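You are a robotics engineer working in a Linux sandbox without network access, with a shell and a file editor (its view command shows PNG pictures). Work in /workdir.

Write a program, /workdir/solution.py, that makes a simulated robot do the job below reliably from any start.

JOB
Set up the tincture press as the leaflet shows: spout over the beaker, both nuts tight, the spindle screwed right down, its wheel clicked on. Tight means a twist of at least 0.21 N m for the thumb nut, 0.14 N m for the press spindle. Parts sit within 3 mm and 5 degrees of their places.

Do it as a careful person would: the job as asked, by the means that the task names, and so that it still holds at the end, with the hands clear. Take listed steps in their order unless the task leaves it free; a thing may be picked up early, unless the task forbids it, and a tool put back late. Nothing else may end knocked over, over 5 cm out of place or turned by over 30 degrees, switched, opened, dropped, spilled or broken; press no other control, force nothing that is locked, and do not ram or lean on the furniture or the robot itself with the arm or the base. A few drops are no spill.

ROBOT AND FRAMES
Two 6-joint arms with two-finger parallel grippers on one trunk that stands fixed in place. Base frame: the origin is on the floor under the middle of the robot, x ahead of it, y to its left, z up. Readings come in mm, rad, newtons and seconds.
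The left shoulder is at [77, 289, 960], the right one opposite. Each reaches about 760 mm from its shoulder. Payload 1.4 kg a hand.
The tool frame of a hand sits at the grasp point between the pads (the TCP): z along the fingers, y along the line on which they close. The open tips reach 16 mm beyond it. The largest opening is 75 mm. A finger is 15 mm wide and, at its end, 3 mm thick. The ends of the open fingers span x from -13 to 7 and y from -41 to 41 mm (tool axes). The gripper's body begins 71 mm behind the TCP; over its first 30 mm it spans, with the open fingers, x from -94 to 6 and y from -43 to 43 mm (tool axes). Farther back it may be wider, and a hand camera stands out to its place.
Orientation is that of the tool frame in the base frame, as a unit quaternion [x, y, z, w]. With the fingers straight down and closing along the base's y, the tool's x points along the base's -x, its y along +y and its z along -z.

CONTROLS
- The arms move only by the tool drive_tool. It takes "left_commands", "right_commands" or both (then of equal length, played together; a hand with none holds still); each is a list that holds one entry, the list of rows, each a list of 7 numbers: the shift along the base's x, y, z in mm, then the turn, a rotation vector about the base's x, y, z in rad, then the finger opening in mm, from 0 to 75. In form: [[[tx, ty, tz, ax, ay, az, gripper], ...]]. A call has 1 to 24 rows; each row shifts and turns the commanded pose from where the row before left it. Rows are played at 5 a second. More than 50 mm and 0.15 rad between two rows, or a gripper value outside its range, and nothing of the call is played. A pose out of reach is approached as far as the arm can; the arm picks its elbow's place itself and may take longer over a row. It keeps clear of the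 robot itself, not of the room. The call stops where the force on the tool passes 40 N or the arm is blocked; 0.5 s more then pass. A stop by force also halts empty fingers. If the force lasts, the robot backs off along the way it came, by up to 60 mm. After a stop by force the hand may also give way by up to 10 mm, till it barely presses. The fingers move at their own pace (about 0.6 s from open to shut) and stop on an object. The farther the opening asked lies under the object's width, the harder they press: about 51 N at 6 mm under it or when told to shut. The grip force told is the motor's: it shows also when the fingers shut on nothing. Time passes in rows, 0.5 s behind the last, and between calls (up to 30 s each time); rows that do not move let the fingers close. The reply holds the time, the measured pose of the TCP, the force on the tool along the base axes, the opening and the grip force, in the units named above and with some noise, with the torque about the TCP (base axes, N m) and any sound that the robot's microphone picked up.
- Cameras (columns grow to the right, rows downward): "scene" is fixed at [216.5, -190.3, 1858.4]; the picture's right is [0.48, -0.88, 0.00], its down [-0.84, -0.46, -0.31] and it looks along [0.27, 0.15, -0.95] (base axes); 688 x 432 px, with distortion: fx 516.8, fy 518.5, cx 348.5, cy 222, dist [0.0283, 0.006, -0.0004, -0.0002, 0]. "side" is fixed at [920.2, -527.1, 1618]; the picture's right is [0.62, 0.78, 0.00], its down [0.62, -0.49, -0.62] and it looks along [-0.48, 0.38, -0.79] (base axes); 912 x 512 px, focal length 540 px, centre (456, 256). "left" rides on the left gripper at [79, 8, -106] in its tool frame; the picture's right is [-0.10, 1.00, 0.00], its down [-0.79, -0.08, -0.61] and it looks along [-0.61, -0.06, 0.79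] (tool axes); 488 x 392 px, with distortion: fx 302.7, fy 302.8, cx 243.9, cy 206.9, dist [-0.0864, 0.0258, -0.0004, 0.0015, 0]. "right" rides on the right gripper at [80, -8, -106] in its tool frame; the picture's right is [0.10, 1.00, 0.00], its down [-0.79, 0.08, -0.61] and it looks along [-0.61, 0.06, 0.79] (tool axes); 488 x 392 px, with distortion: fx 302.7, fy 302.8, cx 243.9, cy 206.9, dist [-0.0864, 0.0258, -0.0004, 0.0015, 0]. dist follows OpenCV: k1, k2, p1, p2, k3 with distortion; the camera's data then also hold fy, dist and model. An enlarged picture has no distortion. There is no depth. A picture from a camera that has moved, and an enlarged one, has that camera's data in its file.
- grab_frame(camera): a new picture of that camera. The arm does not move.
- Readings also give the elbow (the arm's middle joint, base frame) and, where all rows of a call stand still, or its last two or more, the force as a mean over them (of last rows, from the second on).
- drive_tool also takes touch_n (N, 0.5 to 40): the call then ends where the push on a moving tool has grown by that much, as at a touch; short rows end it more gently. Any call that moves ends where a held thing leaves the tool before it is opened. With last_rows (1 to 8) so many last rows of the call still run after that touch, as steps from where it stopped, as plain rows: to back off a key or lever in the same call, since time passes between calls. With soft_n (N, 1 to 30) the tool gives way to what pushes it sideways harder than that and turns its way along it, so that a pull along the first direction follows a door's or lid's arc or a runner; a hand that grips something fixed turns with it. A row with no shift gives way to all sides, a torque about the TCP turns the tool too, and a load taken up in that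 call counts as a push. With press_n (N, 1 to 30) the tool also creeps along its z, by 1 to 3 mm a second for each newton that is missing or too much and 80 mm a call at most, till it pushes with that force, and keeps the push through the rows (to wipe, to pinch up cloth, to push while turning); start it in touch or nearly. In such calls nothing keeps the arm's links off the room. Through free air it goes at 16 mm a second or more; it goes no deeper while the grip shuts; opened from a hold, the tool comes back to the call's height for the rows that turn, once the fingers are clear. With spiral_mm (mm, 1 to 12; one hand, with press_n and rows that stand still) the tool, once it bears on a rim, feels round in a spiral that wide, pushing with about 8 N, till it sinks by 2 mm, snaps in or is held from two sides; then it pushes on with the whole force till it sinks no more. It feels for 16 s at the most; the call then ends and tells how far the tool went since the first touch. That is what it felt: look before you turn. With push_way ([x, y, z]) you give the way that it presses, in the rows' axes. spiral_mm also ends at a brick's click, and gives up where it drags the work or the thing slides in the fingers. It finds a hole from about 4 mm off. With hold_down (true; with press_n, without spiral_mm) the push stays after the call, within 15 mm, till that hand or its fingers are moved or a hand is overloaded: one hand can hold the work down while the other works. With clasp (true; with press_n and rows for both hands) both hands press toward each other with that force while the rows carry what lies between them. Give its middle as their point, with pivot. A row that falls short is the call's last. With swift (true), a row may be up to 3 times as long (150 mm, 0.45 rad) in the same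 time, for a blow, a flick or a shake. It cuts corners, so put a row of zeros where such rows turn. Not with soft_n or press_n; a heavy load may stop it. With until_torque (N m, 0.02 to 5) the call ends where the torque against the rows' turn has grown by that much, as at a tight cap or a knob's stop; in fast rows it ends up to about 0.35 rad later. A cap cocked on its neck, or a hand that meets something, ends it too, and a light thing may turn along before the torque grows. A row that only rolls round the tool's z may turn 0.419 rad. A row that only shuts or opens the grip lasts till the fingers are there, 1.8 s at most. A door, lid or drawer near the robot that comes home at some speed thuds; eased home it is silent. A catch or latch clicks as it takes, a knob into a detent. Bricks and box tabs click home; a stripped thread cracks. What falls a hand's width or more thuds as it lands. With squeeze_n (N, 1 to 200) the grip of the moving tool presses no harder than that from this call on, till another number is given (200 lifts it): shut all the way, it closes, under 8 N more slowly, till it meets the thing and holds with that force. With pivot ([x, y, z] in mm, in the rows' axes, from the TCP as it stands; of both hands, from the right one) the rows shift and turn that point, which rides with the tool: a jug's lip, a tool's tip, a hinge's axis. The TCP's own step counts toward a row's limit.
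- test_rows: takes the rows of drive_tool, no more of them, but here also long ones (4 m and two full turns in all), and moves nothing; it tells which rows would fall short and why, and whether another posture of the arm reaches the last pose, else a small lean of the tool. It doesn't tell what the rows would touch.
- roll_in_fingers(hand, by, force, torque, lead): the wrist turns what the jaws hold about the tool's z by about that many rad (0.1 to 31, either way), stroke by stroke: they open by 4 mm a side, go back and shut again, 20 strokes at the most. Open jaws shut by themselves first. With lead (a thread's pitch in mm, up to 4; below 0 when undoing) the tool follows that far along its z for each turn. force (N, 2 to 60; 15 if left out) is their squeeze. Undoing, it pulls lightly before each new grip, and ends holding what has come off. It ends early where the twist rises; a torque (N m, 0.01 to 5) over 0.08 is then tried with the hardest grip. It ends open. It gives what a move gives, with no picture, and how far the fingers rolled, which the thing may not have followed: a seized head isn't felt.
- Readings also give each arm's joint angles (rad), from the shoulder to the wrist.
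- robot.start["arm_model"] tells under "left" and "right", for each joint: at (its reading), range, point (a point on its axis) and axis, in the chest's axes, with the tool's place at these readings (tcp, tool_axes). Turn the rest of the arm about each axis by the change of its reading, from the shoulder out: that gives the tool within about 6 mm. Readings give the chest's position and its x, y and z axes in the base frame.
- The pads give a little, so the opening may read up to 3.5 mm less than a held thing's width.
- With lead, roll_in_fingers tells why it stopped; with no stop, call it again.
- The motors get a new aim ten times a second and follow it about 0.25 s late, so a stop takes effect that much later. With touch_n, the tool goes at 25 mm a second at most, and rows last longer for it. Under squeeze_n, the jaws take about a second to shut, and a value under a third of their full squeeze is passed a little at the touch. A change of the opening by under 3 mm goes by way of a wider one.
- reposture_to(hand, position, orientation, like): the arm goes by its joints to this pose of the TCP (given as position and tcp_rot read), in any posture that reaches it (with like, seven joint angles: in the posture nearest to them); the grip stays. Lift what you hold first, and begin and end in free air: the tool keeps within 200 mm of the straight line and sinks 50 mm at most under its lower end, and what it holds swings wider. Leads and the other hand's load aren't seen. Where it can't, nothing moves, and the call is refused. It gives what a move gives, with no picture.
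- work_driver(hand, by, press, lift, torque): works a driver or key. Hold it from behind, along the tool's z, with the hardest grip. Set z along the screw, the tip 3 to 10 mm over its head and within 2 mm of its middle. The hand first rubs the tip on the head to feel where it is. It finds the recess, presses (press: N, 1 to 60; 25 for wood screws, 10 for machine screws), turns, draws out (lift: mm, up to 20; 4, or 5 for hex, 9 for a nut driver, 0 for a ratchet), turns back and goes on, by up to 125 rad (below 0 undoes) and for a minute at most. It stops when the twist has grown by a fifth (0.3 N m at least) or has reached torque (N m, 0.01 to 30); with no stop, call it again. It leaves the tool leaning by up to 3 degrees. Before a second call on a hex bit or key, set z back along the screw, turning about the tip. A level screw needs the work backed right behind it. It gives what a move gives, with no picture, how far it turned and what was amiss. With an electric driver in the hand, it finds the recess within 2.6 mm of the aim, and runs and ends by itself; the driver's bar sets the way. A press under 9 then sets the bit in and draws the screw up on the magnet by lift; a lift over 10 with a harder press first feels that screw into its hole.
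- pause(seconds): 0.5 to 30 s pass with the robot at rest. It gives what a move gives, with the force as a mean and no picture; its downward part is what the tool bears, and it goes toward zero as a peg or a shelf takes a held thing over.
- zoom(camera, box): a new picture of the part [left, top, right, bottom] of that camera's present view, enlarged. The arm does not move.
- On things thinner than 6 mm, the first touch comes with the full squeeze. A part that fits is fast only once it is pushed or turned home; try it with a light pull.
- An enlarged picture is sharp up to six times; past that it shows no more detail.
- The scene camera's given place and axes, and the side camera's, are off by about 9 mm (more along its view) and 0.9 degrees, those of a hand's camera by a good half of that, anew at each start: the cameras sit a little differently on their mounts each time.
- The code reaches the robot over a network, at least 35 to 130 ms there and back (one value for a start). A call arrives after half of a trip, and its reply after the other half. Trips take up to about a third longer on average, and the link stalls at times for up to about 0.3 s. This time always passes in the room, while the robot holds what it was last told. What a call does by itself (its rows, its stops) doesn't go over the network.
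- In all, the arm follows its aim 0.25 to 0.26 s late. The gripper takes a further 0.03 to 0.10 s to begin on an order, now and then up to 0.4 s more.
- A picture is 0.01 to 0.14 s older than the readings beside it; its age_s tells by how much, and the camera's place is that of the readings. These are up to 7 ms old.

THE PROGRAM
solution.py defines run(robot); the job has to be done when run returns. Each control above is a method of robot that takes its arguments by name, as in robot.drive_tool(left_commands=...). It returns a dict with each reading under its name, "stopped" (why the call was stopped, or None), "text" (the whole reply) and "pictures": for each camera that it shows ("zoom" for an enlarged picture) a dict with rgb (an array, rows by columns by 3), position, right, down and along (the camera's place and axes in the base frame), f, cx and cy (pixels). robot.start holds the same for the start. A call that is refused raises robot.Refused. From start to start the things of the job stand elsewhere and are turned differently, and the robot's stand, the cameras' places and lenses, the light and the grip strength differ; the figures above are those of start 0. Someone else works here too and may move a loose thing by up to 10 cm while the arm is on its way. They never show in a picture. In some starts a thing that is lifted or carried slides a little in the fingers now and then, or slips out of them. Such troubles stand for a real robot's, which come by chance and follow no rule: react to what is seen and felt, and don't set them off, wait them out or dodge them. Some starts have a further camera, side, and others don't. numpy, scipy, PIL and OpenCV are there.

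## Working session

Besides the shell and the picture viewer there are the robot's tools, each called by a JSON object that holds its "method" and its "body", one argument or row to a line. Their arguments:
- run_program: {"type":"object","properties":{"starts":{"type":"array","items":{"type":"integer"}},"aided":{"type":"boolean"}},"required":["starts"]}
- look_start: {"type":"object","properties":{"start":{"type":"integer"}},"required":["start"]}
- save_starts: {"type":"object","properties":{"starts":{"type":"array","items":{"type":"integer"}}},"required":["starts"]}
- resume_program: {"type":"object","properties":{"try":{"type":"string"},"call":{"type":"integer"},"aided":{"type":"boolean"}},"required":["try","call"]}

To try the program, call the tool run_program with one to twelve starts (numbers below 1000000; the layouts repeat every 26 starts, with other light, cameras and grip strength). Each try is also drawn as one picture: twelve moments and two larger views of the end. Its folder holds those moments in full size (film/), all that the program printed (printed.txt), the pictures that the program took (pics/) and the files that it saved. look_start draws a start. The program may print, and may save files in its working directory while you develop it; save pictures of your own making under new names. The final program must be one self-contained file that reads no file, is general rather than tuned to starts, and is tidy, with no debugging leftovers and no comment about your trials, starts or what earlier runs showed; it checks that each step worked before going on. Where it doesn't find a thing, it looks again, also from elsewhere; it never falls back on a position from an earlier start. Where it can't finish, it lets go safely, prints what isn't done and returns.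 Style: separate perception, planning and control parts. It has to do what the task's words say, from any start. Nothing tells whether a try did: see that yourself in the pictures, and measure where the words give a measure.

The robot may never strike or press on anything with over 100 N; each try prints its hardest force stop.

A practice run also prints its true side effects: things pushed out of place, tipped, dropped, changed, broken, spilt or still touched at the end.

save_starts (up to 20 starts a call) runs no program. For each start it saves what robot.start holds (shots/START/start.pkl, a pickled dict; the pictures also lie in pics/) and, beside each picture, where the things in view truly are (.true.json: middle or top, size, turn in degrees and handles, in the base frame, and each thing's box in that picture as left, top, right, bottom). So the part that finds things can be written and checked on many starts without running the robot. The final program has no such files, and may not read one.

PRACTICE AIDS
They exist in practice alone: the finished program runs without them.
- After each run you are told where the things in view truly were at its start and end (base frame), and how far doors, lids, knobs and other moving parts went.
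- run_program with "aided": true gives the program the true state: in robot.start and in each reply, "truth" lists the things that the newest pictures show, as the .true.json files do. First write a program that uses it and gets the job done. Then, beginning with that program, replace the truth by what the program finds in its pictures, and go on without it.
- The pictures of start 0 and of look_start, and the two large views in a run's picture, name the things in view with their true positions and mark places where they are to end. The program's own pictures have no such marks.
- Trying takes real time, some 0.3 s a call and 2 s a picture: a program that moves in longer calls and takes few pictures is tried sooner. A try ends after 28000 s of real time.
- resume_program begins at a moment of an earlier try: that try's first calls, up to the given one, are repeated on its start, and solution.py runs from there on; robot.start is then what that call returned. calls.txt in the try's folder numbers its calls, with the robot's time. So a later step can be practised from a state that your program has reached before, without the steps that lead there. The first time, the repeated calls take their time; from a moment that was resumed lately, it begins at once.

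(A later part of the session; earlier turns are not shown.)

```bash
cd /workdir; cat src/70_room.py src/90_job.py
```

```text
# ======================================================================================
# Control: getting about and looking round
# ======================================================================================

PARKED = np.array([-2.2, -0.2, 1.65, 1.4, np.pi / 2, 0.0])
AHEAD = np.array([0.0, -0.2, 1.65, 1.4, np.pi / 2, 0.0])
WHOLE_TABLE = np.array([(x, y, TABLE) for x in (-100, 1050) for y in (-800, 900)])
SEARCH_LOW, SEARCH_HIGH = (-560, -240), (560, 400)
MM = np.array([1e3, 1e3, 1e3, 1, 1, 1]) #DBG


class Room:
    """What is known of the things on the table, and the means to keep that up to date.

    press holds the base and the parts that are in their places; placed is a part that has been let go on
    the press but is not yet known to be right.
    """

    def __init__(self, robot):
        self.rig = Rig(robot)
        self.arms = self.rig.arms
        self.cameras = {name: given_camera_pose(robot.start['pictures'][name])
                        for name in ('scene', 'side') if name in robot.start['pictures']}
        self.aligned = set()
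        self.things, self.press, self.placed = [], [], None
        self.sightings, self.stands, self.false_finds = [], [], []
        self.vain_searches = 0

    @property
    def models(self):
        return {side: arm.model for side, arm in self.arms.items()}

    @property
    def base(self):
        return self.press[0]

    @property
    def loose(self):
        return [thing for thing in self.things if thing.kind in RESTS and thing not in (*self.press, self.placed)]

    def missing(self):
        """The kinds of the parts whose places are not known."""
        return list((Counter(step.kind for step in STEPS) - Counter(thing.kind for thing in self.things)).elements())

    def others(self, *left_out):
        return [thing for thing in self.things if thing not in left_out]

    def obstacles(self, *left_out):
        return self.others(*left_out) + [TRUNK]

    # ---- getting about

    def travel(self, arm, goal, opening=None, margin=22.0):
        """Takes the arm, with what it holds, round all things to the joint angles goal."""
        things = self.obstacles()
        arm.opening = arm.opening if opening is None else opening
        width = arm.width if arm.load else max(arm.opening, arm.width)
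        if not np.isfinite(goal).all() or arm_clearance(arm.model, goal, things, arm.opening) < -3:
            raise Setback(f'the {arm.side} arm has no room where it is to go')
        path = plan_path(arm.model, arm.q, goal, lambda q: arm_clearance(arm.model, q, things, width, arm.load), margin)
        arm.follow(path, 32.0 if arm.load else 45.0)
        if not arm.load:
            arm.check_aim()

    def swing(self, arm, posture=PARKED):
        """Brings the arm to a resting posture; parked, it is out of the other's way and out of the cameras' views."""
        for last_try in (False, False, True):
            try:
                if abs(arm.q - posture).max() > 0.2:
                    self.travel(arm, posture, margin=35.0)
                return
            except Setback:
                if last_try:
                    raise
                arm.back_off()

    def use(self, side):
        self.swing(self.arms['left' if side == 'right' else 'right'])
        return self.arms[side]

    # ---- looking round

    def look(self, camera, pose, area):
        """A view from above on the points of area, joined from enlarged pictures, with the robot left blank."""
        whole = self.rig.lens(camera, pose)
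        pixels = whole.pixels(area)
        low, high = np.clip([pixels.min(0) - 10, pixels.max(0) + 10], 0, whole.size)
        counts = np.ceil((high - low + 1) / whole.size * 0.9 * TOP_VIEW_SCALE / whole.scale(area.mean(0))).astype(int)
        magnification = 0.93 * (whole.size * counts / (high - low + 1)).min()
        tiles = [self.rig.zoom(camera, low + (high - low) * (np.array(tile) + 0.5) / counts, magnification)
                 for tile in np.ndindex(*counts)]
        picture = top_view(tiles, pose, area)
        for hull in TRUNK_HULLS + [hull for arm in self.arms.values() for hull in arm.model.hulls(arm.q, arm.width)]:
            picture.blank_out(hull)
        return picture

    def fixed_views(self, area):
        """(camera, picture) for the fixed cameras, with the arms first aside and then ahead."""
        for posture, camera in itertools.product((PARKED, AHEAD), self.cameras):
            for arm in self.arms.values():
                self.swing(arm, posture)
            yield camera, self.look(camera, self.cameras[camera], area)

    def views(self):
        """(picture, part of the table) for views of the workplace from ever other places, at last from the hands."""
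        frame = workplace(self.things)
        corners = apply(frame, box_corners((*SEARCH_LOW, 0), (*SEARCH_HIGH, 70)))
        for camera, picture in self.fixed_views(corners):
            if camera not in self.aligned:
                self.move_camera(camera, picture, align_camera(picture, self.others(*self.loose)))
            yield picture, (frame, SEARCH_LOW, SEARCH_HIGH)
        for spot in grid(np.eye(4), SEARCH_LOW, SEARCH_HIGH, 300):
            view = plan_view(self.models, place(frame, spot), self.obstacles())
            if view:
                arm, low, high = self.use(view[0]), spot[:2] - 180, spot[:2] + 180
                self.travel(arm, view[1], 75, margin=40)
                corners = apply(frame, box_corners((*low, 0), (*high, 0)))
                yield self.look(arm.side, arm.tool @ arm.model.mount, corners), (frame, low, high)

    def move_camera(self, camera, picture, move):
        D.p('camera', camera, as_vector(inverse(picture.pose) @ move @ picture.pose) * MM) #DBG
        picture.move_camera(move)
        self.cameras[camera] = move @ self.cameras[camera]
        self.aligned.add(camera)

    def plausible(self, part):
        """Whether a find is within reach, and has not twice turned out to be nothing."""
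        reach = min(norm((part.middle - place(model.root))[:2]) for model in self.models.values())
        return reach < 780 and sum(other.kind == part.kind and norm(other.middle - part.middle) < 15
                                   for other in self.false_finds) < 2

    def add_parts(self, picture, area):
        found = find_parts(picture, self.missing(), self.things, area, self.plausible)
        D.found(self, picture, found) #DBG
        self.things += found

    def survey(self):
        """The first look: finds the base, the boards, the leaflet and such parts as are in sight."""
        for camera, picture in self.fixed_views(WHOLE_TABLE):
            try:
                base, move = find_base(picture)
                self.move_camera(camera, picture, move)
                fixed = find_boards(picture, base)
            except Setback:
                self.aligned.clear()
                continue
            frame = workplace(fixed)
            self.things, self.press = [base, *fixed, find_leaflet(picture, frame)[1]], [base]
            return self.add_parts(picture, (frame, SEARCH_LOW, SEARCH_HIGH))
        raise Setback('the base and the boards are not in sight')

    def search(self, press_moved=False):
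        """Checks that the known things are still there, and looks for the missing parts till all are found."""
        for count, (picture, area) in enumerate(self.views()):
            if count == 0:
                self.check_parts(picture)
                self.check_press(picture, press_moved)
            if self.missing():
                self.add_parts(picture, area)
            if not self.missing():
                self.vain_searches = 0
                return
        self.vain_searches += 1
        self.false_finds.clear()

    def check_parts(self, picture):
        for part in self.loose:
            if picture.sees(part) and not self.perched(part):
                score, thing = locate(picture, part, self.others(part), 10)
                score += likeness(picture, thing, self.things)
                D.p('check', part.kind, score, thing.middle - part.middle) #DBG
                if score < 0.33:
                    self.things.remove(part)

    def check_press(self, picture, press_moved):
        """If the press has moved, it is measured anew by both hands."""
        group = self.press + [self.placed] * bool(self.placed)
        move, score = refind(picture, self.press, 130, 0.8)
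        change = as_vector(inverse(self.base.pose) @ move @ self.base.pose)
        D.p('check press', score, change * MM, D.pic('press', picture.halved, moved(group, move))) #DBG
        if score > 0.3 and (press_moved or norm(change[3:]) > 8 or abs(change[2]) > 0.05):
            self.shift_press(move)
            self.add_stand()
            for side in self.arms:
                self.sight_base_from_views(side, 2)

    def perched(self, part):
        """Whether a part lies on the press and not on the table."""
        return part.middle[2] - place(rest(part, self.things), part.shape.middle)[2] > 9

    # ---- calibration

    def add_stand(self):
        self.stands.append((*place(self.base.pose)[:2], heading(self.base.pose)))

    def shift_press(self, move):
        for thing in self.press + [self.placed] * bool(self.placed):
            thing.pose = move @ thing.pose

    def calibrate_mount(self, arm):
        """Measures where the hand's camera sits, from pictures of the fingers; tells whether that worked."""
        pictures, openings = [], []
        for opening in (30, 75):
            arm.set_fingers(opening)
            picture = arm.picture(place(arm.tool), 45)
            picture.pose, picture.mount = arm.model.mount, None
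            pictures.append(picture)
            openings.append(arm.width)
        mount, score = measure_mount(pictures, openings)
        D.p('mount', arm.side, score, as_vector(inverse(arm.model.mount) @ mount) * MM) #DBG
        if score > 0.45:
            arm.model.mount = mount
        return score > 0.45

    def sight_base(self, arm):
        """Measures the base with the hand's camera and calibrates anew; tells whether the base was found."""
        reach = (70, 40, 25)[min(2, sum(sighting[0] == arm.side for sighting in self.sightings))]
        picture = arm.picture(place(self.base.pose @ SIGHT_POINT), 110 + reach)
        hiders = self.others(*self.press)
        found = moved(self.press, slide_search(picture, self.press, reach, hiders)[0])
        move, score = fit([picture], found, found[0].pose @ SIGHT_POINT, [0.1] * 3 + [20] * 3, hiders,
                          (8, 6, 6, 4, 4, 2.5, 1.5, 1.2))
        D.p('sight', arm.side, score, as_vector(inverse(self.base.pose) @ move @ found[0].pose) * MM, D.pic('sight', picture, moved(found, move), hiders)) #DBG
        if score < 0.3:
            return False
        seen = inverse(picture.pose) @ move @ found[0].pose
        self.sightings.append((arm.side, len(self.stands) - 1, arm.read, arm.torques, arm.slack, seen))
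        models, stands = calibrate(self.models, self.sightings, self.stands)
        for side, model in models.items():
            self.arms[side].model = model
        self.shift_press(on_table(*stands[-1]) @ inverse(self.base.pose))
        return True

    def sight_base_from_views(self, side, count):
        """Looks at the base from so many places, and from spare ones where that fails; returns how often it worked."""
        arm, seen = self.use(side), 0
        views = plan_base_views(arm.model, self.base.pose, self.obstacles(), count + 4)
        views, spares = views[:count], views[count:]
        while views:
            view = views.pop(int(sweep(np.array(views), arm.q).argmin()))
            with suppress(Setback):
                self.travel(arm, view, 75, margin=40)
                seen += self.sight_base(arm)
            if spares and seen + len(views) < count:
                views.append(spares.pop(0))
        return seen

    def calibrate_arms(self):
        """Calibrates both arms on the base, and carries the correction of its place over to all that was seen."""
        self.add_stand()
        supposed = self.base.pose
        for side, arm in self.arms.items():
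            for posture in (arm.q, AHEAD, PARKED):
                self.swing(arm, posture)
                if self.calibrate_mount(arm):
                    break
            if self.sight_base_from_views(side, 7) < 4:
                raise Setback(f'the {side} camera does not find the base')
            D.p('cal', side, np.round(arm.model.error * np.r_[[1e3] * 18, MM, MM, 1, 1, 1], 1).tolist(), place(self.base.pose), np.degrees(heading(self.base.pose))) #DBG
        move = self.base.pose @ inverse(supposed)
        for thing in self.others(self.base):
            thing.pose = move @ thing.pose
        for camera in self.aligned:
            self.cameras[camera] = move @ self.cameras[camera]


# ======================================================================================
# Control: the job
# ======================================================================================

class Job(Skills):
    """Goes through the leaflet's steps; after a setback it puts things in order, looks round and tries again."""

    def __init__(self, robot):
        super().__init__(robot)
        self.done, self.last_choice, self.failures = [], None, Counter()

    def work(self):
        self.survey()
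        self.calibrate_arms()
        if self.missing():
            self.search()
        D.save(self, 'surveyed') #DBG
        with suppress(Setback):
            self.persist(None, self.bring_base_near)
        D.save(self, 'base') #DBG
        for step in STEPS:
            self.persist(step, partial(self.do, step))
            self.done.append(step)
            D.step_done(self, step) #DBG

    def persist(self, step, action):
        for attempts_left in range(7, -1, -1):
            try:
                return action()
            except Setback as setback:
                D.p('SETBACK', setback) #DBG
                if not attempts_left or (self.vain_searches > 2 and step and step.kind in self.missing()):
                    raise
                self.failures[self.last_choice] += 1
                with suppress(Setback):
                    self.recover(step)

    def recover(self, step):
        """Empties the hands and brings what is known of the table up to date."""
        seat = step and self.seat(step)
        at_seat = step and any(norm(place(arm.tool) - place(seat)) < 110 and norm((place(arm.tool) - place(seat))[:2]) < 45
                               for arm in self.arms.values())
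        self.free_hands()
        if at_seat and self.placed is None and step.kind in self.missing() and not self.failures[step]:
            self.failures[step] += 1
            self.placed = Thing(step.kind, shift(z=step.entry * bool(step.torque)) @ seat)
            self.things.append(self.placed)
        self.search()

    def free_hands(self):
        for arm in self.arms.values():
            for _ in range(3):
                if arm.load:
                    with suppress(Setback):
                        self.put_aside(arm)
            if arm.load:
                self.let_go(arm, arm.held.pose)
            if arm.opening < 5:
                arm.set_fingers(arm.width + 16)
            if arm_clearance(arm.model, arm.q, self.obstacles(), arm.opening) < 15:
                arm.back_off()

    def put_aside(self, arm):
        """Lifts the load clear of the press and sets it down wherever there is room; one that holds fast is left."""
        foot = place(inverse(self.base.pose) @ arm.held.pose)
        if (abs(foot[:2]) < (88, 69)).all() and foot[2] < STEPS[-1].seat[2, 3] + 2 * HOVER:
            if self.holds_fast(arm):
                self.placed = self.let_go(arm, arm.held.pose)
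                return
            if arm.load.kind in ('sleeve', 'bar', 'pouch') and foot[2] < POST_TOP:
                arm.move(shift(z=POST_TOP + HOVER - foot[2]) @ arm.tool, 8.0)
        self.check_load(arm, self.close_up(arm, arm.held), loose=True)
        part, things = arm.held, self.obstacles()
        for angle, (_, spot) in itertools.product(np.radians(RESTS[part.kind]), itertools.islice(
                handy_places(self.models, [arm.side], part, things), 40)):
            poses = spot @ resting_poses(part.kind, angle, yaws(12)) if angle else [spot]
            for pose in poses:
                if best_put(arm.model, part.kind, inverse(arm.load.pose), arm.grip.width, pose, 20, things)[0] < np.inf:
                    return self.set_down(arm, pose)

    def bring_base_near(self):
        """Drags the base to where the arms can work on it at ease."""
        for _ in range(12):
            if awkwardness(self.models, self.base.pose) < 2.5:
                return
            pull = plan_pull(self.models, self.base, self.obstacles(), self.loose)
            if pull is None:
                return
            for part in pull.blockers:
                self.clear_away(part, partial(clear_of_plate, pull.poses, part.shape.spread + 45))
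            if not pull.blockers:
                self.drag(pull)
                self.search(press_moved=True)

    def seat(self, step):
        return self.base.pose @ step.seat

    def finishers(self, step, things):
        """The grips that can do a step; those that have failed before come later."""
        return cheapest_first((cost + 3 * self.failures[side, grip], side, grip)
                              for cost, side, grip in finishing_grips(self.models, step, self.seat(step), things))

    def part_for(self, step):
        if not any(part.kind == step.kind for part in self.loose):
            raise Setback(f'the {step.kind} is not in sight')
        return min((part for part in self.loose if part.kind == step.kind),
                   key=lambda part: norm(part.middle - place(self.seat(step))) + 500 * (not upright(part)))

    def fetch(self, step):
        """Takes a part in a grip that can do the step, first setting it down elsewhere or making room if need be."""
        for _ in range(6):
            part = self.part_for(step)
            things = self.obstacles(part)
            finishers = self.finishers(step, things)
            direct = cheapest_pick(self.models, part, finishers, things)
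            if direct:
                self.last_choice = direct[1], direct[2].grip
                return self.take(direct[1], part, direct[2])
            way = (plan_regrasp(self.models, part, finishers, things)
                   or not upright(part) and plan_righting(self.models, part, things))
            if way:
                self.transfer(part, way)
            else:
                self.make_room(part.middle if finishers else place(self.seat(step)), part)
        raise Setback(f'there is no way to take the {step.kind}')

    def make_room(self, point, part):
        """Moves away the loose part nearest to a point where the hand has no room."""
        near = [other for other in self.loose if other is not part and norm((other.middle - point)[:2]) < 150]
        if not near:
            self.things.remove(part)
            self.false_finds.append(part)
            raise Setback(f'the {part.kind} is out of reach')
        self.clear_away(min(near, key=lambda other: norm(other.middle - point)),
                        lambda spots: norm((spots - point)[:, :2], axis=1) > 170)

    def put_on(self, step):
        """Fetches a part and lets it go in its seat, or started on its thread."""
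        arm = self.fetch(step)
        hold = inverse(arm.load.pose)
        cost, pose, stroke = put_at(arm.model, step, self.seat(step), hold, arm.grip.width, self.obstacles(), False)
        D.p('bring', cost, stroke) #DBG
        if cost == np.inf:
            raise Setback(f'the {step.kind} cannot be put on as it is held')
        self.travel(arm, arm.model.joints(shift(z=step.entry + HOVER) @ pose @ hold))
        height = 0.0
        if step.torque:
            height = self.start_thread(arm, step, pose, stroke)
        elif step.kind == 'wheel':
            self.click_on(arm, step, pose)
        else:
            self.insert(arm, step, pose)
        self.placed = self.let_go(arm, shift(z=height) @ pose)
        arm.back_off()
        return arm, pose

    def return_to(self, step):
        """Brings an open hand over the placed part: (arm, grip, pose of the seated part, stroke's angle)."""
        things = self.obstacles(self.placed)
        finishers = self.finishers(step, things)
        if not finishers:
            raise Setback(f'the {step.kind} cannot be reached on the press')
        _, side, grip = finishers[0]
        arm, self.last_choice = self.use(side), (side, grip)
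        _, pose, stroke = put_at(arm.model, step, self.seat(step), grip.tools[0], grip.width, things)
        height = place(self.placed.pose)[2] - place(pose)[2]
        self.travel(arm, arm.model.joints(shift(z=max(height + 24, step.entry)) @ pose @ grip.tools[0]), grip.width + 16)
        return arm, grip, pose, stroke

    def do(self, step):
        fresh = self.placed is None
        if fresh:
            arm, pose = self.put_on(step)
        if step.torque or not fresh:
            arm, grip, pose, stroke = self.return_to(step)
        if step.torque:
            self.screw_down(arm, step, grip, pose, stroke)
            arm.back_off()
        if not sits(step, self.sight_placed(arm, pose)[0]):
            if not (fresh or step.torque or step.kind == 'wheel'):
                self.placed = None
            raise Setback(f'the {step.kind} does not sit right')
        self.placed.pose = pose
        self.press.append(self.placed)
        self.placed = None

    def finish(self):
        """Leaves the hands empty and clear, and tells what is not done."""
        with suppress(Setback):
            self.free_hands()
        for arm in self.arms.values():
            with suppress(Setback):
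                self.swing(arm)
        undone = [step.name for step in STEPS if step not in self.done]
        print('Not done: ' + ', '.join(undone) if undone else 'The press is set up.')


def run(robot):
    job = Job(robot)
    try:
        job.work()
    except Setback as setback:
        print(f'Giving up: {setback}.')
    finally:
        job.finish()
```

```bash
cd /workdir; cat src/80_skills.py; cat dev/dbg.py dev/hcommon.py dev/h8.py
```

```text
# ======================================================================================
# Control: the skills
# ======================================================================================

SQUEEZE = {'beaker': 25, 'strainer': 18, 'pan': 45, 'basket': 25, 'pouch': 20, 'ram': 30, 'sleeve': 30, 'bar': 50,
           'nut': 45, 'spindle': 45, 'wheel': 60}
RUNNING_SQUEEZE, FULL_SQUEEZE, WRIST_FRICTION = 12, 200, 0.09


def sits(step, off, held=False):
    """Whether a part with this turn and shift from its seat is in it; one that is still held is judged harder."""
    turn = norm(off[:2]) if SHAPES[step.kind].symmetric else norm(off[:3])
    play = 6.0 if step.kind == 'pouch' else 2.2 if step.kind == 'strainer' and held else 3.2
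    rise = 3.0 if step.torque else np.clip(0.4 * step.entry, 2.0 if held else 2.8, 5.0)
    return turn < (0.16 if step.kind == 'pouch' else 0.07 if held else 0.085) and norm(off[3:5]) < play and off[5] < rise


class Skills(Room):
    """Taking, putting, screwing and dragging, each guided by the hand's camera."""

    # ---- taking

    def inspect(self, arm, part):
        """Measures a loose part from close by; one that is not there is forgotten."""
        picture = arm.picture(part.middle, part.shape.radius + 30)
        if self.perched(part):
            score, thing = locate_placed(picture, part, self.press)
        else:
            score, thing = locate(picture, part, self.others(part), 24)
        D.p('inspect', part.kind, score, 'shift', thing.middle - part.middle, 'at', thing.middle, 'lean', np.degrees(lean(thing.pose)), D.true(thing), D.pic(part.kind, picture, [thing], self.others(part))) #DBG
        if score < 0.27:
            self.things.remove(part)
            self.false_finds.append(part)
            raise Setback(f'the {part.kind} is not where it was')
        part.pose = thing.pose

    def take(self, side, part, pick):
        arm, things, perched = self.use(side), self.obstacles(part), self.perched(part)
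        D.p('take', part.kind, side, 'cost', pick.cost, 'tilt', np.degrees(np.arctan2(pick.grip.tools[0, 2, 0], -pick.grip.tools[0, 2, 2])), 'open', pick.opening, 'back', pick.back) #DBG
        for _ in range(3):
            self.travel(arm, arm.model.joints(shift(*pick.back) @ part.pose @ pick.tool), pick.opening)
            self.inspect(arm, part)
            pick = best_pick(arm.model, part, pick.grip, things, arm.tool)
            if pick is None:
                raise Setback(f'the {part.kind} cannot be taken as planned')
            tool = part.pose @ pick.tool
            if norm(arm.error(shift(*pick.back) @ tool, (0, 0, 0)) * [100, 100, 100, 1, 1, 1]) < 25:
                break
        arm.opening = pick.opening
        arm.follow(arm.model.joints(np.array([shift(*pick.back * share) @ tool for share in (0.9, 0.6, 0.3, 0)])), 14.0)
        pose, score = locate_held(self.close_up(arm, part), part, arm.tool, self.press[1:])
        D.p('between', score, as_vector(inverse(part.pose) @ pose) * MM) #DBG
        if score < 0.2:
            raise Setback(f'the {part.kind} is not between the fingers')
        part.pose = pose
        arm.settle(pose @ pick.tool, (0, 0, 10), np.array([20, 20, 20, 0.8, 0.8, 0.8]), 1.0)
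        held = inverse(arm.tool) @ pose
        arm.set_fingers(0, squeeze_n=SQUEEZE[part.kind])
        D.p('width', arm.width, pick.grip.width) #DBG
        if abs(arm.width + 1 - pick.grip.width) > 5:
            arm.set_fingers(pick.opening)
            raise Setback(f'the fingers missed the {part.kind}')
        self.things.remove(part)
        arm.load, arm.grip = Thing(part.kind, shift(y=-place(held @ pick.tool)[1]) @ held), pick.grip
        if perched and self.holds_fast(arm):
            self.placed = self.let_go(arm, arm.held.pose)
            raise Setback(f'the {part.kind} is stuck on the press')
        arm.move(shift(*pick.back * 0.7) @ arm.tool)
        self.check_load(arm, self.close_up(arm, arm.held), loose=pick.grip.cost > 6)
        return arm

    @staticmethod
    def close_up(arm, part):
        return arm.picture(part.middle, max(part.shape.radius + 12, 42))

    def check_load(self, arm, picture, loose=False):
        """Measures how the held part lies in the fingers."""
        pose, score = locate_held(picture, arm.held, arm.tool, self.press[1:], loose)
        if score < 0.3 and not loose:
            return self.check_load(arm, picture, loose=True)
        D.p('load', score, as_vector(shift(z=-8) @ inverse(arm.tool) @ pose @ inverse(arm.load.pose) @ shift(z=8)) * MM, 'w', arm.width, D.pic('load', picture, [Thing(arm.load.kind, pose)], self.press[1:])) #DBG
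        if arm.width < arm.grip.width - 8 or (score < 0.2 and arm.grip.width < 8):
            kind, arm.load = arm.load.kind, None
            raise Setback(f'the {kind} is no longer held')
        arm.load.pose = inverse(arm.tool) @ pose

    # ---- putting

    def let_go(self, arm, pose):
        """Opens the fingers; returns the part, which now has this pose."""
        part = Thing(arm.load.kind, pose)
        arm.relax()
        arm.set_fingers(arm.grip.width + RELEASE_SPARE)
        arm.load = None
        self.things.append(part)
        return part

    def set_down(self, arm, pose):
        """Puts the load on the table."""
        kind, hold = arm.load.kind, inverse(arm.load.pose)
        cost, pose = best_put(arm.model, kind, hold, arm.grip.width, pose, 18, self.obstacles(), False)
        if cost == np.inf:
            raise Setback(f'the {kind} cannot be put down as it is held')
        self.travel(arm, arm.model.joints(shift(z=18) @ pose @ hold))
        self.check_load(arm, self.close_up(arm, arm.held))
        arm.move(shift(z=-3) @ pose @ inverse(arm.load.pose), 6.0)
        D.p('down', arm.held.middle, as_vector(inverse(pose) @ arm.held.pose) * MM) #DBG
        self.let_go(arm, rest(arm.held, self.things, tipping=False))
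        arm.back_off()

    def transfer(self, part, way):
        D.p('transfer', part.kind, 'to', place(way.end), 'lean', np.degrees(lean(way.end))) #DBG
        part.pose = way.start
        self.set_down(self.take(way.side, part, way.pick), way.end)

    def clear_away(self, part, allowed):
        """Moves a part to one of the allowed spots."""
        takers = cheapest_first((grip.cost + tilt_cost(grip.tools[0]), side, grip)
                                for side in self.arms for grip in grips(part.kind))
        way = (plan_regrasp(self.models, part, takers, self.obstacles(part), allowed)
               or not upright(part) and plan_righting(self.models, part, self.obstacles(part)))
        if not way:
            raise Setback(f'the {part.kind} cannot be moved out of the way')
        self.transfer(part, way)

    # ---- fitting

    def sight_press(self, arm, pictures, pose, hiders):
        """Where a pose on the press lies for this arm, going by its pictures (the last one a wide one)."""
        move = slide_search(pictures[-1], self.press, 12, hiders, level=False)[0]
        more, score = fit(pictures, moved(self.press, move), pose, [0.008] * 3 + [2.5] * 3, hiders)
        D.p('press', score, 'drift', as_vector(inverse(pose) @ more @ move @ pose) * MM, [D.pic('press', p, moved(self.press, more @ move) + hiders) for p in pictures]) #DBG
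        if score < 0.28:
            raise Setback('the press is not as expected')
        return more @ move @ pose

    def sight_seat(self, arm, pose, loose=False):
        """Measures the load and the press in the same pictures; returns the pose on the press as this arm has it."""
        close = arm.picture(arm.held.middle - 8 * UP, max(arm.load.shape.radius + 20, 45))
        self.check_load(arm, close, loose)
        return self.sight_press(arm, [close, arm.picture(arm.held.middle, 500)], pose, [arm.held])

    def sight_placed(self, arm, pose):
        """Measures the placed part; returns its turn and shift from a pose, and that pose as this arm has it."""
        part = self.placed
        close = arm.picture(part.middle, max(part.shape.radius + 20, 45))
        seat = self.sight_press(arm, [close, arm.picture(part.middle, 500)], pose, [part])
        drift = seat @ inverse(pose)
        score, thing = locate_placed(close, Thing(part.kind, drift @ part.pose), moved(self.press, drift))
        D.p('placed', score, as_vector(inverse(seat) @ thing.pose) * MM, D.true(thing), D.pic('placed', close, [thing], moved(self.press, drift))) #DBG
        if score < 0.2:
            self.things.remove(part)
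            self.placed = None
            raise Setback(f'the {part.kind} is not on the press')
        part.pose = inverse(drift) @ thing.pose
        return as_vector(inverse(seat) @ thing.pose), seat

    @staticmethod
    def offset(arm, seat):
        """Turn and shift of the load from its seat."""
        return as_vector(inverse(seat) @ arm.held.pose)

    def enter(self, arm, step, seat, aside):
        """Lines the load up just over where it engages, aside mm off along the view, and lowers it."""
        foot, view = place(arm.load.pose), (arm.tool @ arm.model.mount)[:3, 2] * [1, 1, 0]
        goal = shift(*(step.entry * UP + aside * view / (norm(view) + 0.05))) @ seat @ inverse(arm.load.pose)
        q = arm.model.joints(goal)
        high = abs(place(goal, foot)[2] - SHOULDER_HEIGHT) < 110
        hover = arm.model.tool(q - arm.shoulder_step(q, foot, 4)) if high else shift(z=4) @ goal
        arm.move(hover, 6.0)
        arm.settle(hover, foot, np.array([25, 25, 80 if step.kind in ('bar', 'pan') else 5, 1, 1, 0.4]), 0.65)
        D.p('hover', self.offset(arm, seat) * MM) #DBG
        if high:
            arm.sink(foot, self.offset(arm, seat)[5] - step.entry + 6)
        else:
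            arm.move(shift(z=-6) @ goal, 6.0)
        D.p('entered', self.offset(arm, seat) * MM) #DBG

    def lower(self, arm, seat, height, wiggles):
        """Brings the load down to a height over its seat, wiggling it where it catches; tells whether it got there."""
        for attempt in range(wiggles + 1):
            arm.move(shift(z=height - 3) @ seat @ inverse(arm.load.pose), 7.0)
            reached = self.offset(arm, seat)[5]
            D.p('lowered', self.offset(arm, seat) * MM, arm.force) #DBG
            if reached < height + 2.2:
                return True
            if attempt < wiggles:
                goal = shift(z=max(reached - 7, height - 4)) @ seat @ inverse(arm.load.pose)
                arm.wiggle(goal, place(seat), 2.0 + attempt, 0.015 * (not arm.load.shape.symmetric))
                D.p('wiggled', self.offset(arm, seat) * MM) #DBG
        return False

    def tries_to_enter(self, arm, step, pose):
        """Brings the load to the mouth of its seat again and again; each time gives the seat as this arm has it."""
        for attempt, aside in enumerate((0, 0, 0.9, -0.9, 1.8, -1.8)):
            seat = self.sight_seat(arm, pose, loose=attempt > 0)
            self.enter(arm, step, seat, aside)
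            yield seat
            arm.move(shift(z=step.entry + HOVER - self.offset(arm, seat)[5]) @ arm.tool, 8.0)
        raise Setback(f'the {step.kind} does not go in')

    def insert(self, arm, step, pose):
        """Puts the load into its seat."""
        for attempt, seat in enumerate(self.tries_to_enter(arm, step, pose)):
            if step.kind in ('sleeve', 'bar') and self.offset(arm, seat)[5] > step.entry - 2.5:
                self.feel_in(arm, seat)
            if (self.offset(arm, seat)[5] < step.entry - 2
                    or attempt and self.lower(arm, seat, max(step.entry - 5, 0), 1)):
                self.lower(arm, seat, step.release, 3)
            off = self.offset(arm, self.sight_seat(arm, pose, loose=True))
            D.p('inserted', off * MM) #DBG
            if sits(step, off - [0, 0, 0, 0, 0, step.release], held=True):
                return

    def feel_in(self, arm, seat):
        """Feels round for the mouth of the seat."""
        text = arm.press(6, spiral_mm=4)
        D.p('felt', self.offset(arm, seat) * MM, arm.force, D.brief(D.last), D.true(arm.held)) #DBG
        return text

    @staticmethod
    def holds_fast(arm):
        """Whether the load stays where it is under a light pull."""
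        start = arm.tool
        with suppress(Blocked):
            arm.move(shift(z=10) @ start, 6.0)
        rise = place(arm.tool)[2] - place(start)[2]
        D.p('pull', rise, arm.force) #DBG
        if rise < 5:
            arm.move(start, 6.0)
        return rise < 5

    # ---- screwing

    @staticmethod
    def turn(arm, start, hold, angle, lead, torque):
        """Turns a part clockwise from a pose, sinking by lead for each rad; tells whether it stayed under a torque."""
        angles = np.linspace(0, angle, 1 + int(np.ceil(angle / 0.143)))[1:]
        tools = start @ shift(z=-lead * angles) @ spin('z', -angles) @ hold
        free = arm.run(arm.model.joints(tools), until_torque=torque)
        D.p('stroke', free, as_vector(inverse(tools[-1]) @ arm.tool) * MM, arm.force, 'Mz %.2f' % arm.moment[2], 'lag6 %.1f' % ((arm.aim - arm.read)[5] * 1e3), arm.width) #DBG
        return free

    def start_thread(self, arm, step, pose, stroke):
        """Sets the load on its thread and gives it a first turn; returns its height over its seat."""
        for seat in self.tries_to_enter(arm, step, pose):
            if norm(self.offset(arm, seat)[3:5]) > D.feel_over: self.feel_in(arm, seat) #DBG
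            off = self.offset(arm, self.sight_seat(arm, pose, loose=True))
            D.p('on thread', off * MM) #DBG
            if sits(step, off - [0, 0, 0, 0, 0, step.entry - 2], held=True):
                hold = inverse(arm.load.pose)
                with suppress(Blocked):
                    self.turn(arm, shift(z=off[5] - 3) @ seat, hold, stroke, step.pitch / (2 * np.pi), 0.25)
                if self.holds_fast(arm):
                    return off[5] - step.pitch * stroke / (2 * np.pi)
                arm.move(shift(z=8) @ arm.tool)
                self.travel(arm, arm.model.joints(shift(z=step.entry + HOVER) @ pose @ hold))

    @staticmethod
    def tighten(arm, axis, torque):
        """Turns on in small steps till the twist is well over a torque; returns the twist that was reached."""
        start, twists = arm.tool, [0.0]
        for angle in np.arange(1, 25) * 0.025:
            arm.run(arm.model.joints(np.array([turned_about(axis, -angle * UP) @ start] * 3)))
            twists.append(arm.moment[2] - WRIST_FRICTION)
            if min(twists[-2:]) > 1.4 * torque or twists[-1] > 2.3 * torque:
                break
        D.p('tighten', np.array(twists[1:]) * 100, 'turned %.0f' % (-as_vector(arm.tool @ inverse(start))[2] * 1e3), arm.force, 'lag6 %.1f' % ((arm.aim - arm.read)[5] * 1e3)) #DBG
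        arm.relax()
        return np.mean(twists[-2:])

    def screw_down(self, arm, step, grip, pose, stroke):
        """Runs the placed part down in strokes with a light grip till it is snug, then tightens it with a hard one."""
        part, hold, lead = self.placed, grip.tools[0], step.pitch / (2 * np.pi)
        off, seat = self.sight_placed(arm, pose)
        height, snug, twist = off[5], False, 0.0
        arm.move(shift(z=height) @ seat @ hold, 12.0)
        for _ in range(int(1.3 * step.entry / (lead * stroke)) + 8):
            guess = Thing(part.kind, shift(z=height) @ seat)
            picture = self.close_up(arm, guess)
            score, thing = locate_placed(picture, guess, self.press[1:], 5)
            off = as_vector(inverse(seat) @ thing.pose)
            D.p('  seen', score, off * MM, 'height', height, D.true(thing), D.pic('screw', picture, [thing], self.press[1:])) #DBG
            if score < 0.2:
                raise Setback(f'the {part.kind} is not on its thread')
            seat, height = seat @ shift(*off[3:5] / 3), (height + off[5]) / 2
            part.pose = shift(z=height) @ pose
            arm.settle(shift(z=height) @ seat @ hold, (0, 0, 10), np.array([15, 15, 2, 0.7, 0.7, 0.7]), 1.2, 2)
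            arm.set_fingers(0, squeeze_n=FULL_SQUEEZE if snug else RUNNING_SQUEEZE)
            if abs(arm.width + 1 - grip.width) > 5:
                raise Setback(f'the fingers missed the {part.kind}')
            if snug:
                twist = self.tighten(arm, place(seat), step.torque)
                snug = twist > step.torque / 2
            else:
                snug = not self.turn(arm, shift(z=height - 0.5) @ seat, hold, stroke, lead, 0.15)
            arm.set_fingers(grip.width + 16)
            if twist > 1.4 * step.torque:
                return
            turned = (0.5 - heading(inverse(seat) @ arm.tool @ inverse(hold))) % (2 * np.pi) - 0.5
            height -= lead * turned
            back = np.linspace(turned, 0, 1 + int(np.ceil(abs(turned) / 0.4)))
            arm.run(arm.model.joints(shift(z=height) @ seat @ spin('z', -np.r_[back, 0]) @ hold), swift=True)
            arm.check_aim()
        raise Setback(f'the {part.kind} does not get tight')

    def click_on(self, arm, step, pose):
        """Pushes the wheel onto the spindle till it holds."""
        for seat in self.tries_to_enter(arm, step, pose):
            if D.wheel(self, arm, step, pose, seat) and self.holds_fast(arm): return #DBG

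    # ---- dragging

    def drag(self, pull):
        """Takes the base by a post and pulls it over the table."""
        arm = self.use(pull.side)
        D.p('drag', pull.side, pull.way, 'from', place(self.base.pose), np.degrees(heading(self.base.pose)), 'to', place(pull.end), np.degrees(heading(pull.end))) #DBG
        self.travel(arm, arm.model.joints(shift(*pull.back) @ pull.tool), POST_OPENING)
        tool = self.sight_press(arm, [arm.picture(place(pull.tool), 500)], pull.tool, [])
        arm.move(tool, 12.0)
        arm.set_fingers(0, squeeze_n=40)
        D.p('post width', arm.width) #DBG
        try:
            if abs(arm.width - 17) > 5:
                raise Setback('the fingers missed the post')
            goal, ahead, lead = shift(*pull.way) @ tool, pull.way / norm(pull.way), 20.0
            for _ in range(3):
                arm.move(shift(*lead * ahead) @ goal, 8.0)
                D.p('dragged', place(arm.tool) - place(goal), arm.force) #DBG
                short = (place(goal) - place(arm.tool)) @ ahead
                if short < 12:
                    break
                lead = min(lead + short, 90.0)
        finally:
            arm.relax()
            self.shift_press(trail(self.base.pose, pull.post, (place(arm.tool) - place(tool)) * [1, 1, 0])[-1]
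                             @ inverse(self.base.pose))
            arm.set_fingers(POST_OPENING)
            arm.move(shift(*pull.back) @ arm.tool)


import pickle, time, sys, os
class Dbg:
    def __init__(s): s.n=0; s.k=0; s.t0=time.time(); s.rec=[]; s.tr=[]; s.f=open('log.txt','w'); s.t=0; s.tc={}
    def call(s,name,args,reply):
        s.n+=1; s.args=args; s.t=reply.get('t',s.t); s.last=reply; s.tc[name]=s.tc.get(name,0)+1
        if 'truth' in reply and reply['truth']: s.truth=reply['truth']
        if reply.get('stopped'): s.p('STOP',name,reply['stopped'])
    def p(s,*a):
        a=[np.round(x,1) if isinstance(x,np.ndarray) else ('%.2f'%x if isinstance(x,float) else x) for x in a]
        print('[%d t%.0f r%.0f]'%(s.n,s.t,time.time()-s.t0),*a,file=s.f,flush=True)
    def track(s,arm): s.tr.append((s.n,arm.side,arm.aim.copy(),arm.read.copy(),arm.force,arm.moment))
    def pic(s,tag,picture,things,hiders=(),**extra):
        s.k+=1
        d=dict(tag=tag,n=s.n,jpg=cv2.imencode('.png',picture.rgb)[1],focal=picture.focal,centre=picture.centre+.5,pose=picture.pose,mount=picture.mount,opening=picture.opening,
               things=[(t.kind,t.pose.copy()) for t in things],hiders=[(t.kind,t.pose.copy()) for t in hiders],truth=getattr(s,'truth',None),**extra)
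        with open('pics.pkl','ab') as f: pickle.dump(d,f)
        return '#%d'%(s.k-1)
    def save(s,job,tag):
        st=job.state(); pickle.dump(st,open('ck_%d.pkl'%s.n,'wb')); s.p('CHECKPOINT',tag,s.n); pickle.dump(s.tr,open('track.pkl','wb'))
np.set_printoptions(suppress=True,linewidth=200)
D=Dbg() if 'NODBG' not in globals() else None
import json,glob,traceback
KIND={'press base':'base','porcelain beaker':'beaker','little strainer':'strainer','drip pan':'pan','punched basket':'basket','herb pouch':'pouch','wooden ram':'ram','spacer sleeve':'sleeve','cross bar':'bar','thumb nut':'nut','press spindle':'spindle','hand wheel':'wheel','tincture press leaflet':'leaflet','basket parts board':'board','screw parts board':'board'}
def from_truth(ts):
    out=[]
    for t in ts:
        k=KIND.get(t['name'])
        if not k: continue
        p=shift(*t['centre'][:2],740 if k in('board','base','leaflet') else t['foot_top_z'][0])@spin('z',np.radians(t['yaw']))
        if k=='pan': p=p@shift(y=12.3)
        if k=='bar': pass
        out.append(Thing(k,p))
    return out
def layout_truth(s):
    T={}
    for f in glob.glob(f'/workdir/shots/{s%26}/pics/*.true.json'):
        for t in json.load(open(f))['things']: T[(t['name'],tuple(t['centre']))]=t
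    return list(T.values())
def start_no(): return int(os.getcwd().split('start')[-1].split('_')[0].split('/')[0])
def restore(job,path):
    st=pickle.load(open(path,'rb')); job.things=[Thing(k,p) for k,p in st['things']]; job.press=[job.things[i] for i in st['press']]; job.base=job.press[0]
    job.sightings,job.stands=st['sightings'],st['stands']
    for s,a in job.arms.items(): e,m,a.slack,a.aim,a.opening=st["arms"][s]; a.model=ArmModel(s,e,m)
    job.load=st['load'] and Thing(*st['load']); job.grip=st['grip'] and Grip(*st['grip']); D.n=int(path.split('ck_')[-1][:-4])
    for k,v in st.get('extra',{}).items(): setattr(job,k,v)
def side_look(job,point,tag,things=()):
    cam='side' if 'side' in job.rig.robot.start['pictures'] else 'scene'; lens=job.rig.robot.start['pictures'][cam]; w=Picture(lens['rgb'],lens['f'],(lens['cx'],lens['cy']),given_camera_pose(lens))
    d=job.rig.zoom(cam,w.pixels(point),6); return D.pic(tag,Picture(d['rgb'],d['f'],(d['cx'],d['cy']),w.pose),things)
def true_of(job,kind,near):
    c=[t for t in D.truth if KIND.get(t['name'])==kind]
    if c: t=min(c,key=lambda t:norm(np.array(t['centre'])-near)); return t['centre'],t['foot_top_z'],'yaw',t['yaw'],'tilt',t['tilt']

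def resumed(robot,run,n):
    st=pickle.load(open(f'/workdir/runs/{run}/start.pkl','rb')); robot.start=dict(robot.start); robot.start['pictures']=st
    job=Job(robot); restore(job,f'/workdir/runs/{run}/ck_{n}.pkl'); return job
def keep_start(robot): pickle.dump(robot.start['pictures'],open('start.pkl','wb'))
def brief(r): return ' | '.join(l for l in r['text'].splitlines() if not l.startswith(('left_','right_','chest','t:','truth','left joints allow','right joints allow')))[:500]
def brief(r): return ' | '.join(l for l in r['text'].splitlines() if not l.startswith(('left_','right_','chest','t:','truth','left joints allow','right joints allow')))[:400]
def d_true(thing):
    c=[t for t in getattr(D,'truth',None) or [] if KIND.get(t['name'])==thing.kind]
    if not c: return ''
    t=min(c,key=lambda t:norm(np.array(t['centre'])-thing.middle)); return 'TRUE %s %s y%d t%d'%([int(v) for v in t['centre']],[int(v) for v in t['foot_top_z']],t['yaw'],t['tilt'])
def d_found(job,picture,found):
    D.p('found',*['%s %.2f %s l%d'%(t.kind,t.score,t.middle.round(),np.degrees(lean(t.pose))) for t in found],'of',job.missing(),D.pic('top',picture.halved,job.things+found))
def d_save(job,tag):
    st=dict(things=[(t.kind,t.pose) for t in job.things],press=[job.things.index(t) for t in job.press],placed=job.placed and job.things.index(job.placed),sightings=job.sightings,stands=job.stands,
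      arms={s:(a.model.error,a.model.mount,a.slack,a.aim,a.opening) for s,a in job.arms.items()},cameras=job.cameras,aligned=job.aligned,done=len(job.done))
    pickle.dump(st,open('ck_%d.pkl'%D.n,'wb')); D.p('CHECKPOINT',tag,D.n,'cpu %.0f'%time.process_time()); pickle.dump(D.tr,open('track.pkl','wb'))
def step_done(job,step):
    part=job.press[-1]; D.p('DONE',step.name,d_true(part),'want',part.middle); d_save(job,step.kind)
def d_aim(arm,c):
    if abs(c).max()>.005: D.p('aim',arm.side,c*1e3)
_call=D.call
def d_call(name,args,reply):
    _call(name,args,reply)
    if name!='zoom' and not reply.get('stopped'):
        b=' | '.join(l for l in brief(reply).split(' | ') if l and not l.startswith('stops so far'))
        if b: D.p('TEXT',b)
def wheel(job,arm,step,pose,seat):
    say=lambda *a:D.p(*a,job.offset(arm,seat)*MM,arm.force,d_true(arm.held),d_true(job.press[-1]))
    if job.offset(arm,seat)[5]>step.entry-3.5:
        if 'click' in job.feel_in(arm,seat): return True
    else: job.lower(arm,seat,0,0)
    for f in (10,15,20,25,30):
        off=job.offset(arm,job.sight_seat(arm,pose,loose=True)); say('wheel seen',off*MM)
        if not sits(step,off-[0,0,0,0,0,4],held=True): return False
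        text=arm.press(f); say('press',f)
        if 'click' in text: break
    off=job.offset(arm,job.sight_seat(arm,pose,loose=True)); say('wheel end',off*MM)
    return True
D.brief,D.true,D.found,D.save,D.step_done,D.wheel,D.aim,D.call,D.feel_over=brief,d_true,d_found,d_save,step_done,wheel,d_aim,d_call,1.2
_persist=Job.persist
def persist(job,step,action):
    def act():
        try: return action()
        except Setback: d_save(job,'setback'); raise
    return _persist(job,step,act)
Job.persist=persist
_run=run
def run(robot):
    keep_start(robot)
    try: _run(robot)
    except Exception: D.p(traceback.format_exc()); print(traceback.format_exc()[-300:])
    print(D.n,round(D.t),round(time.time()-D.t0))
```

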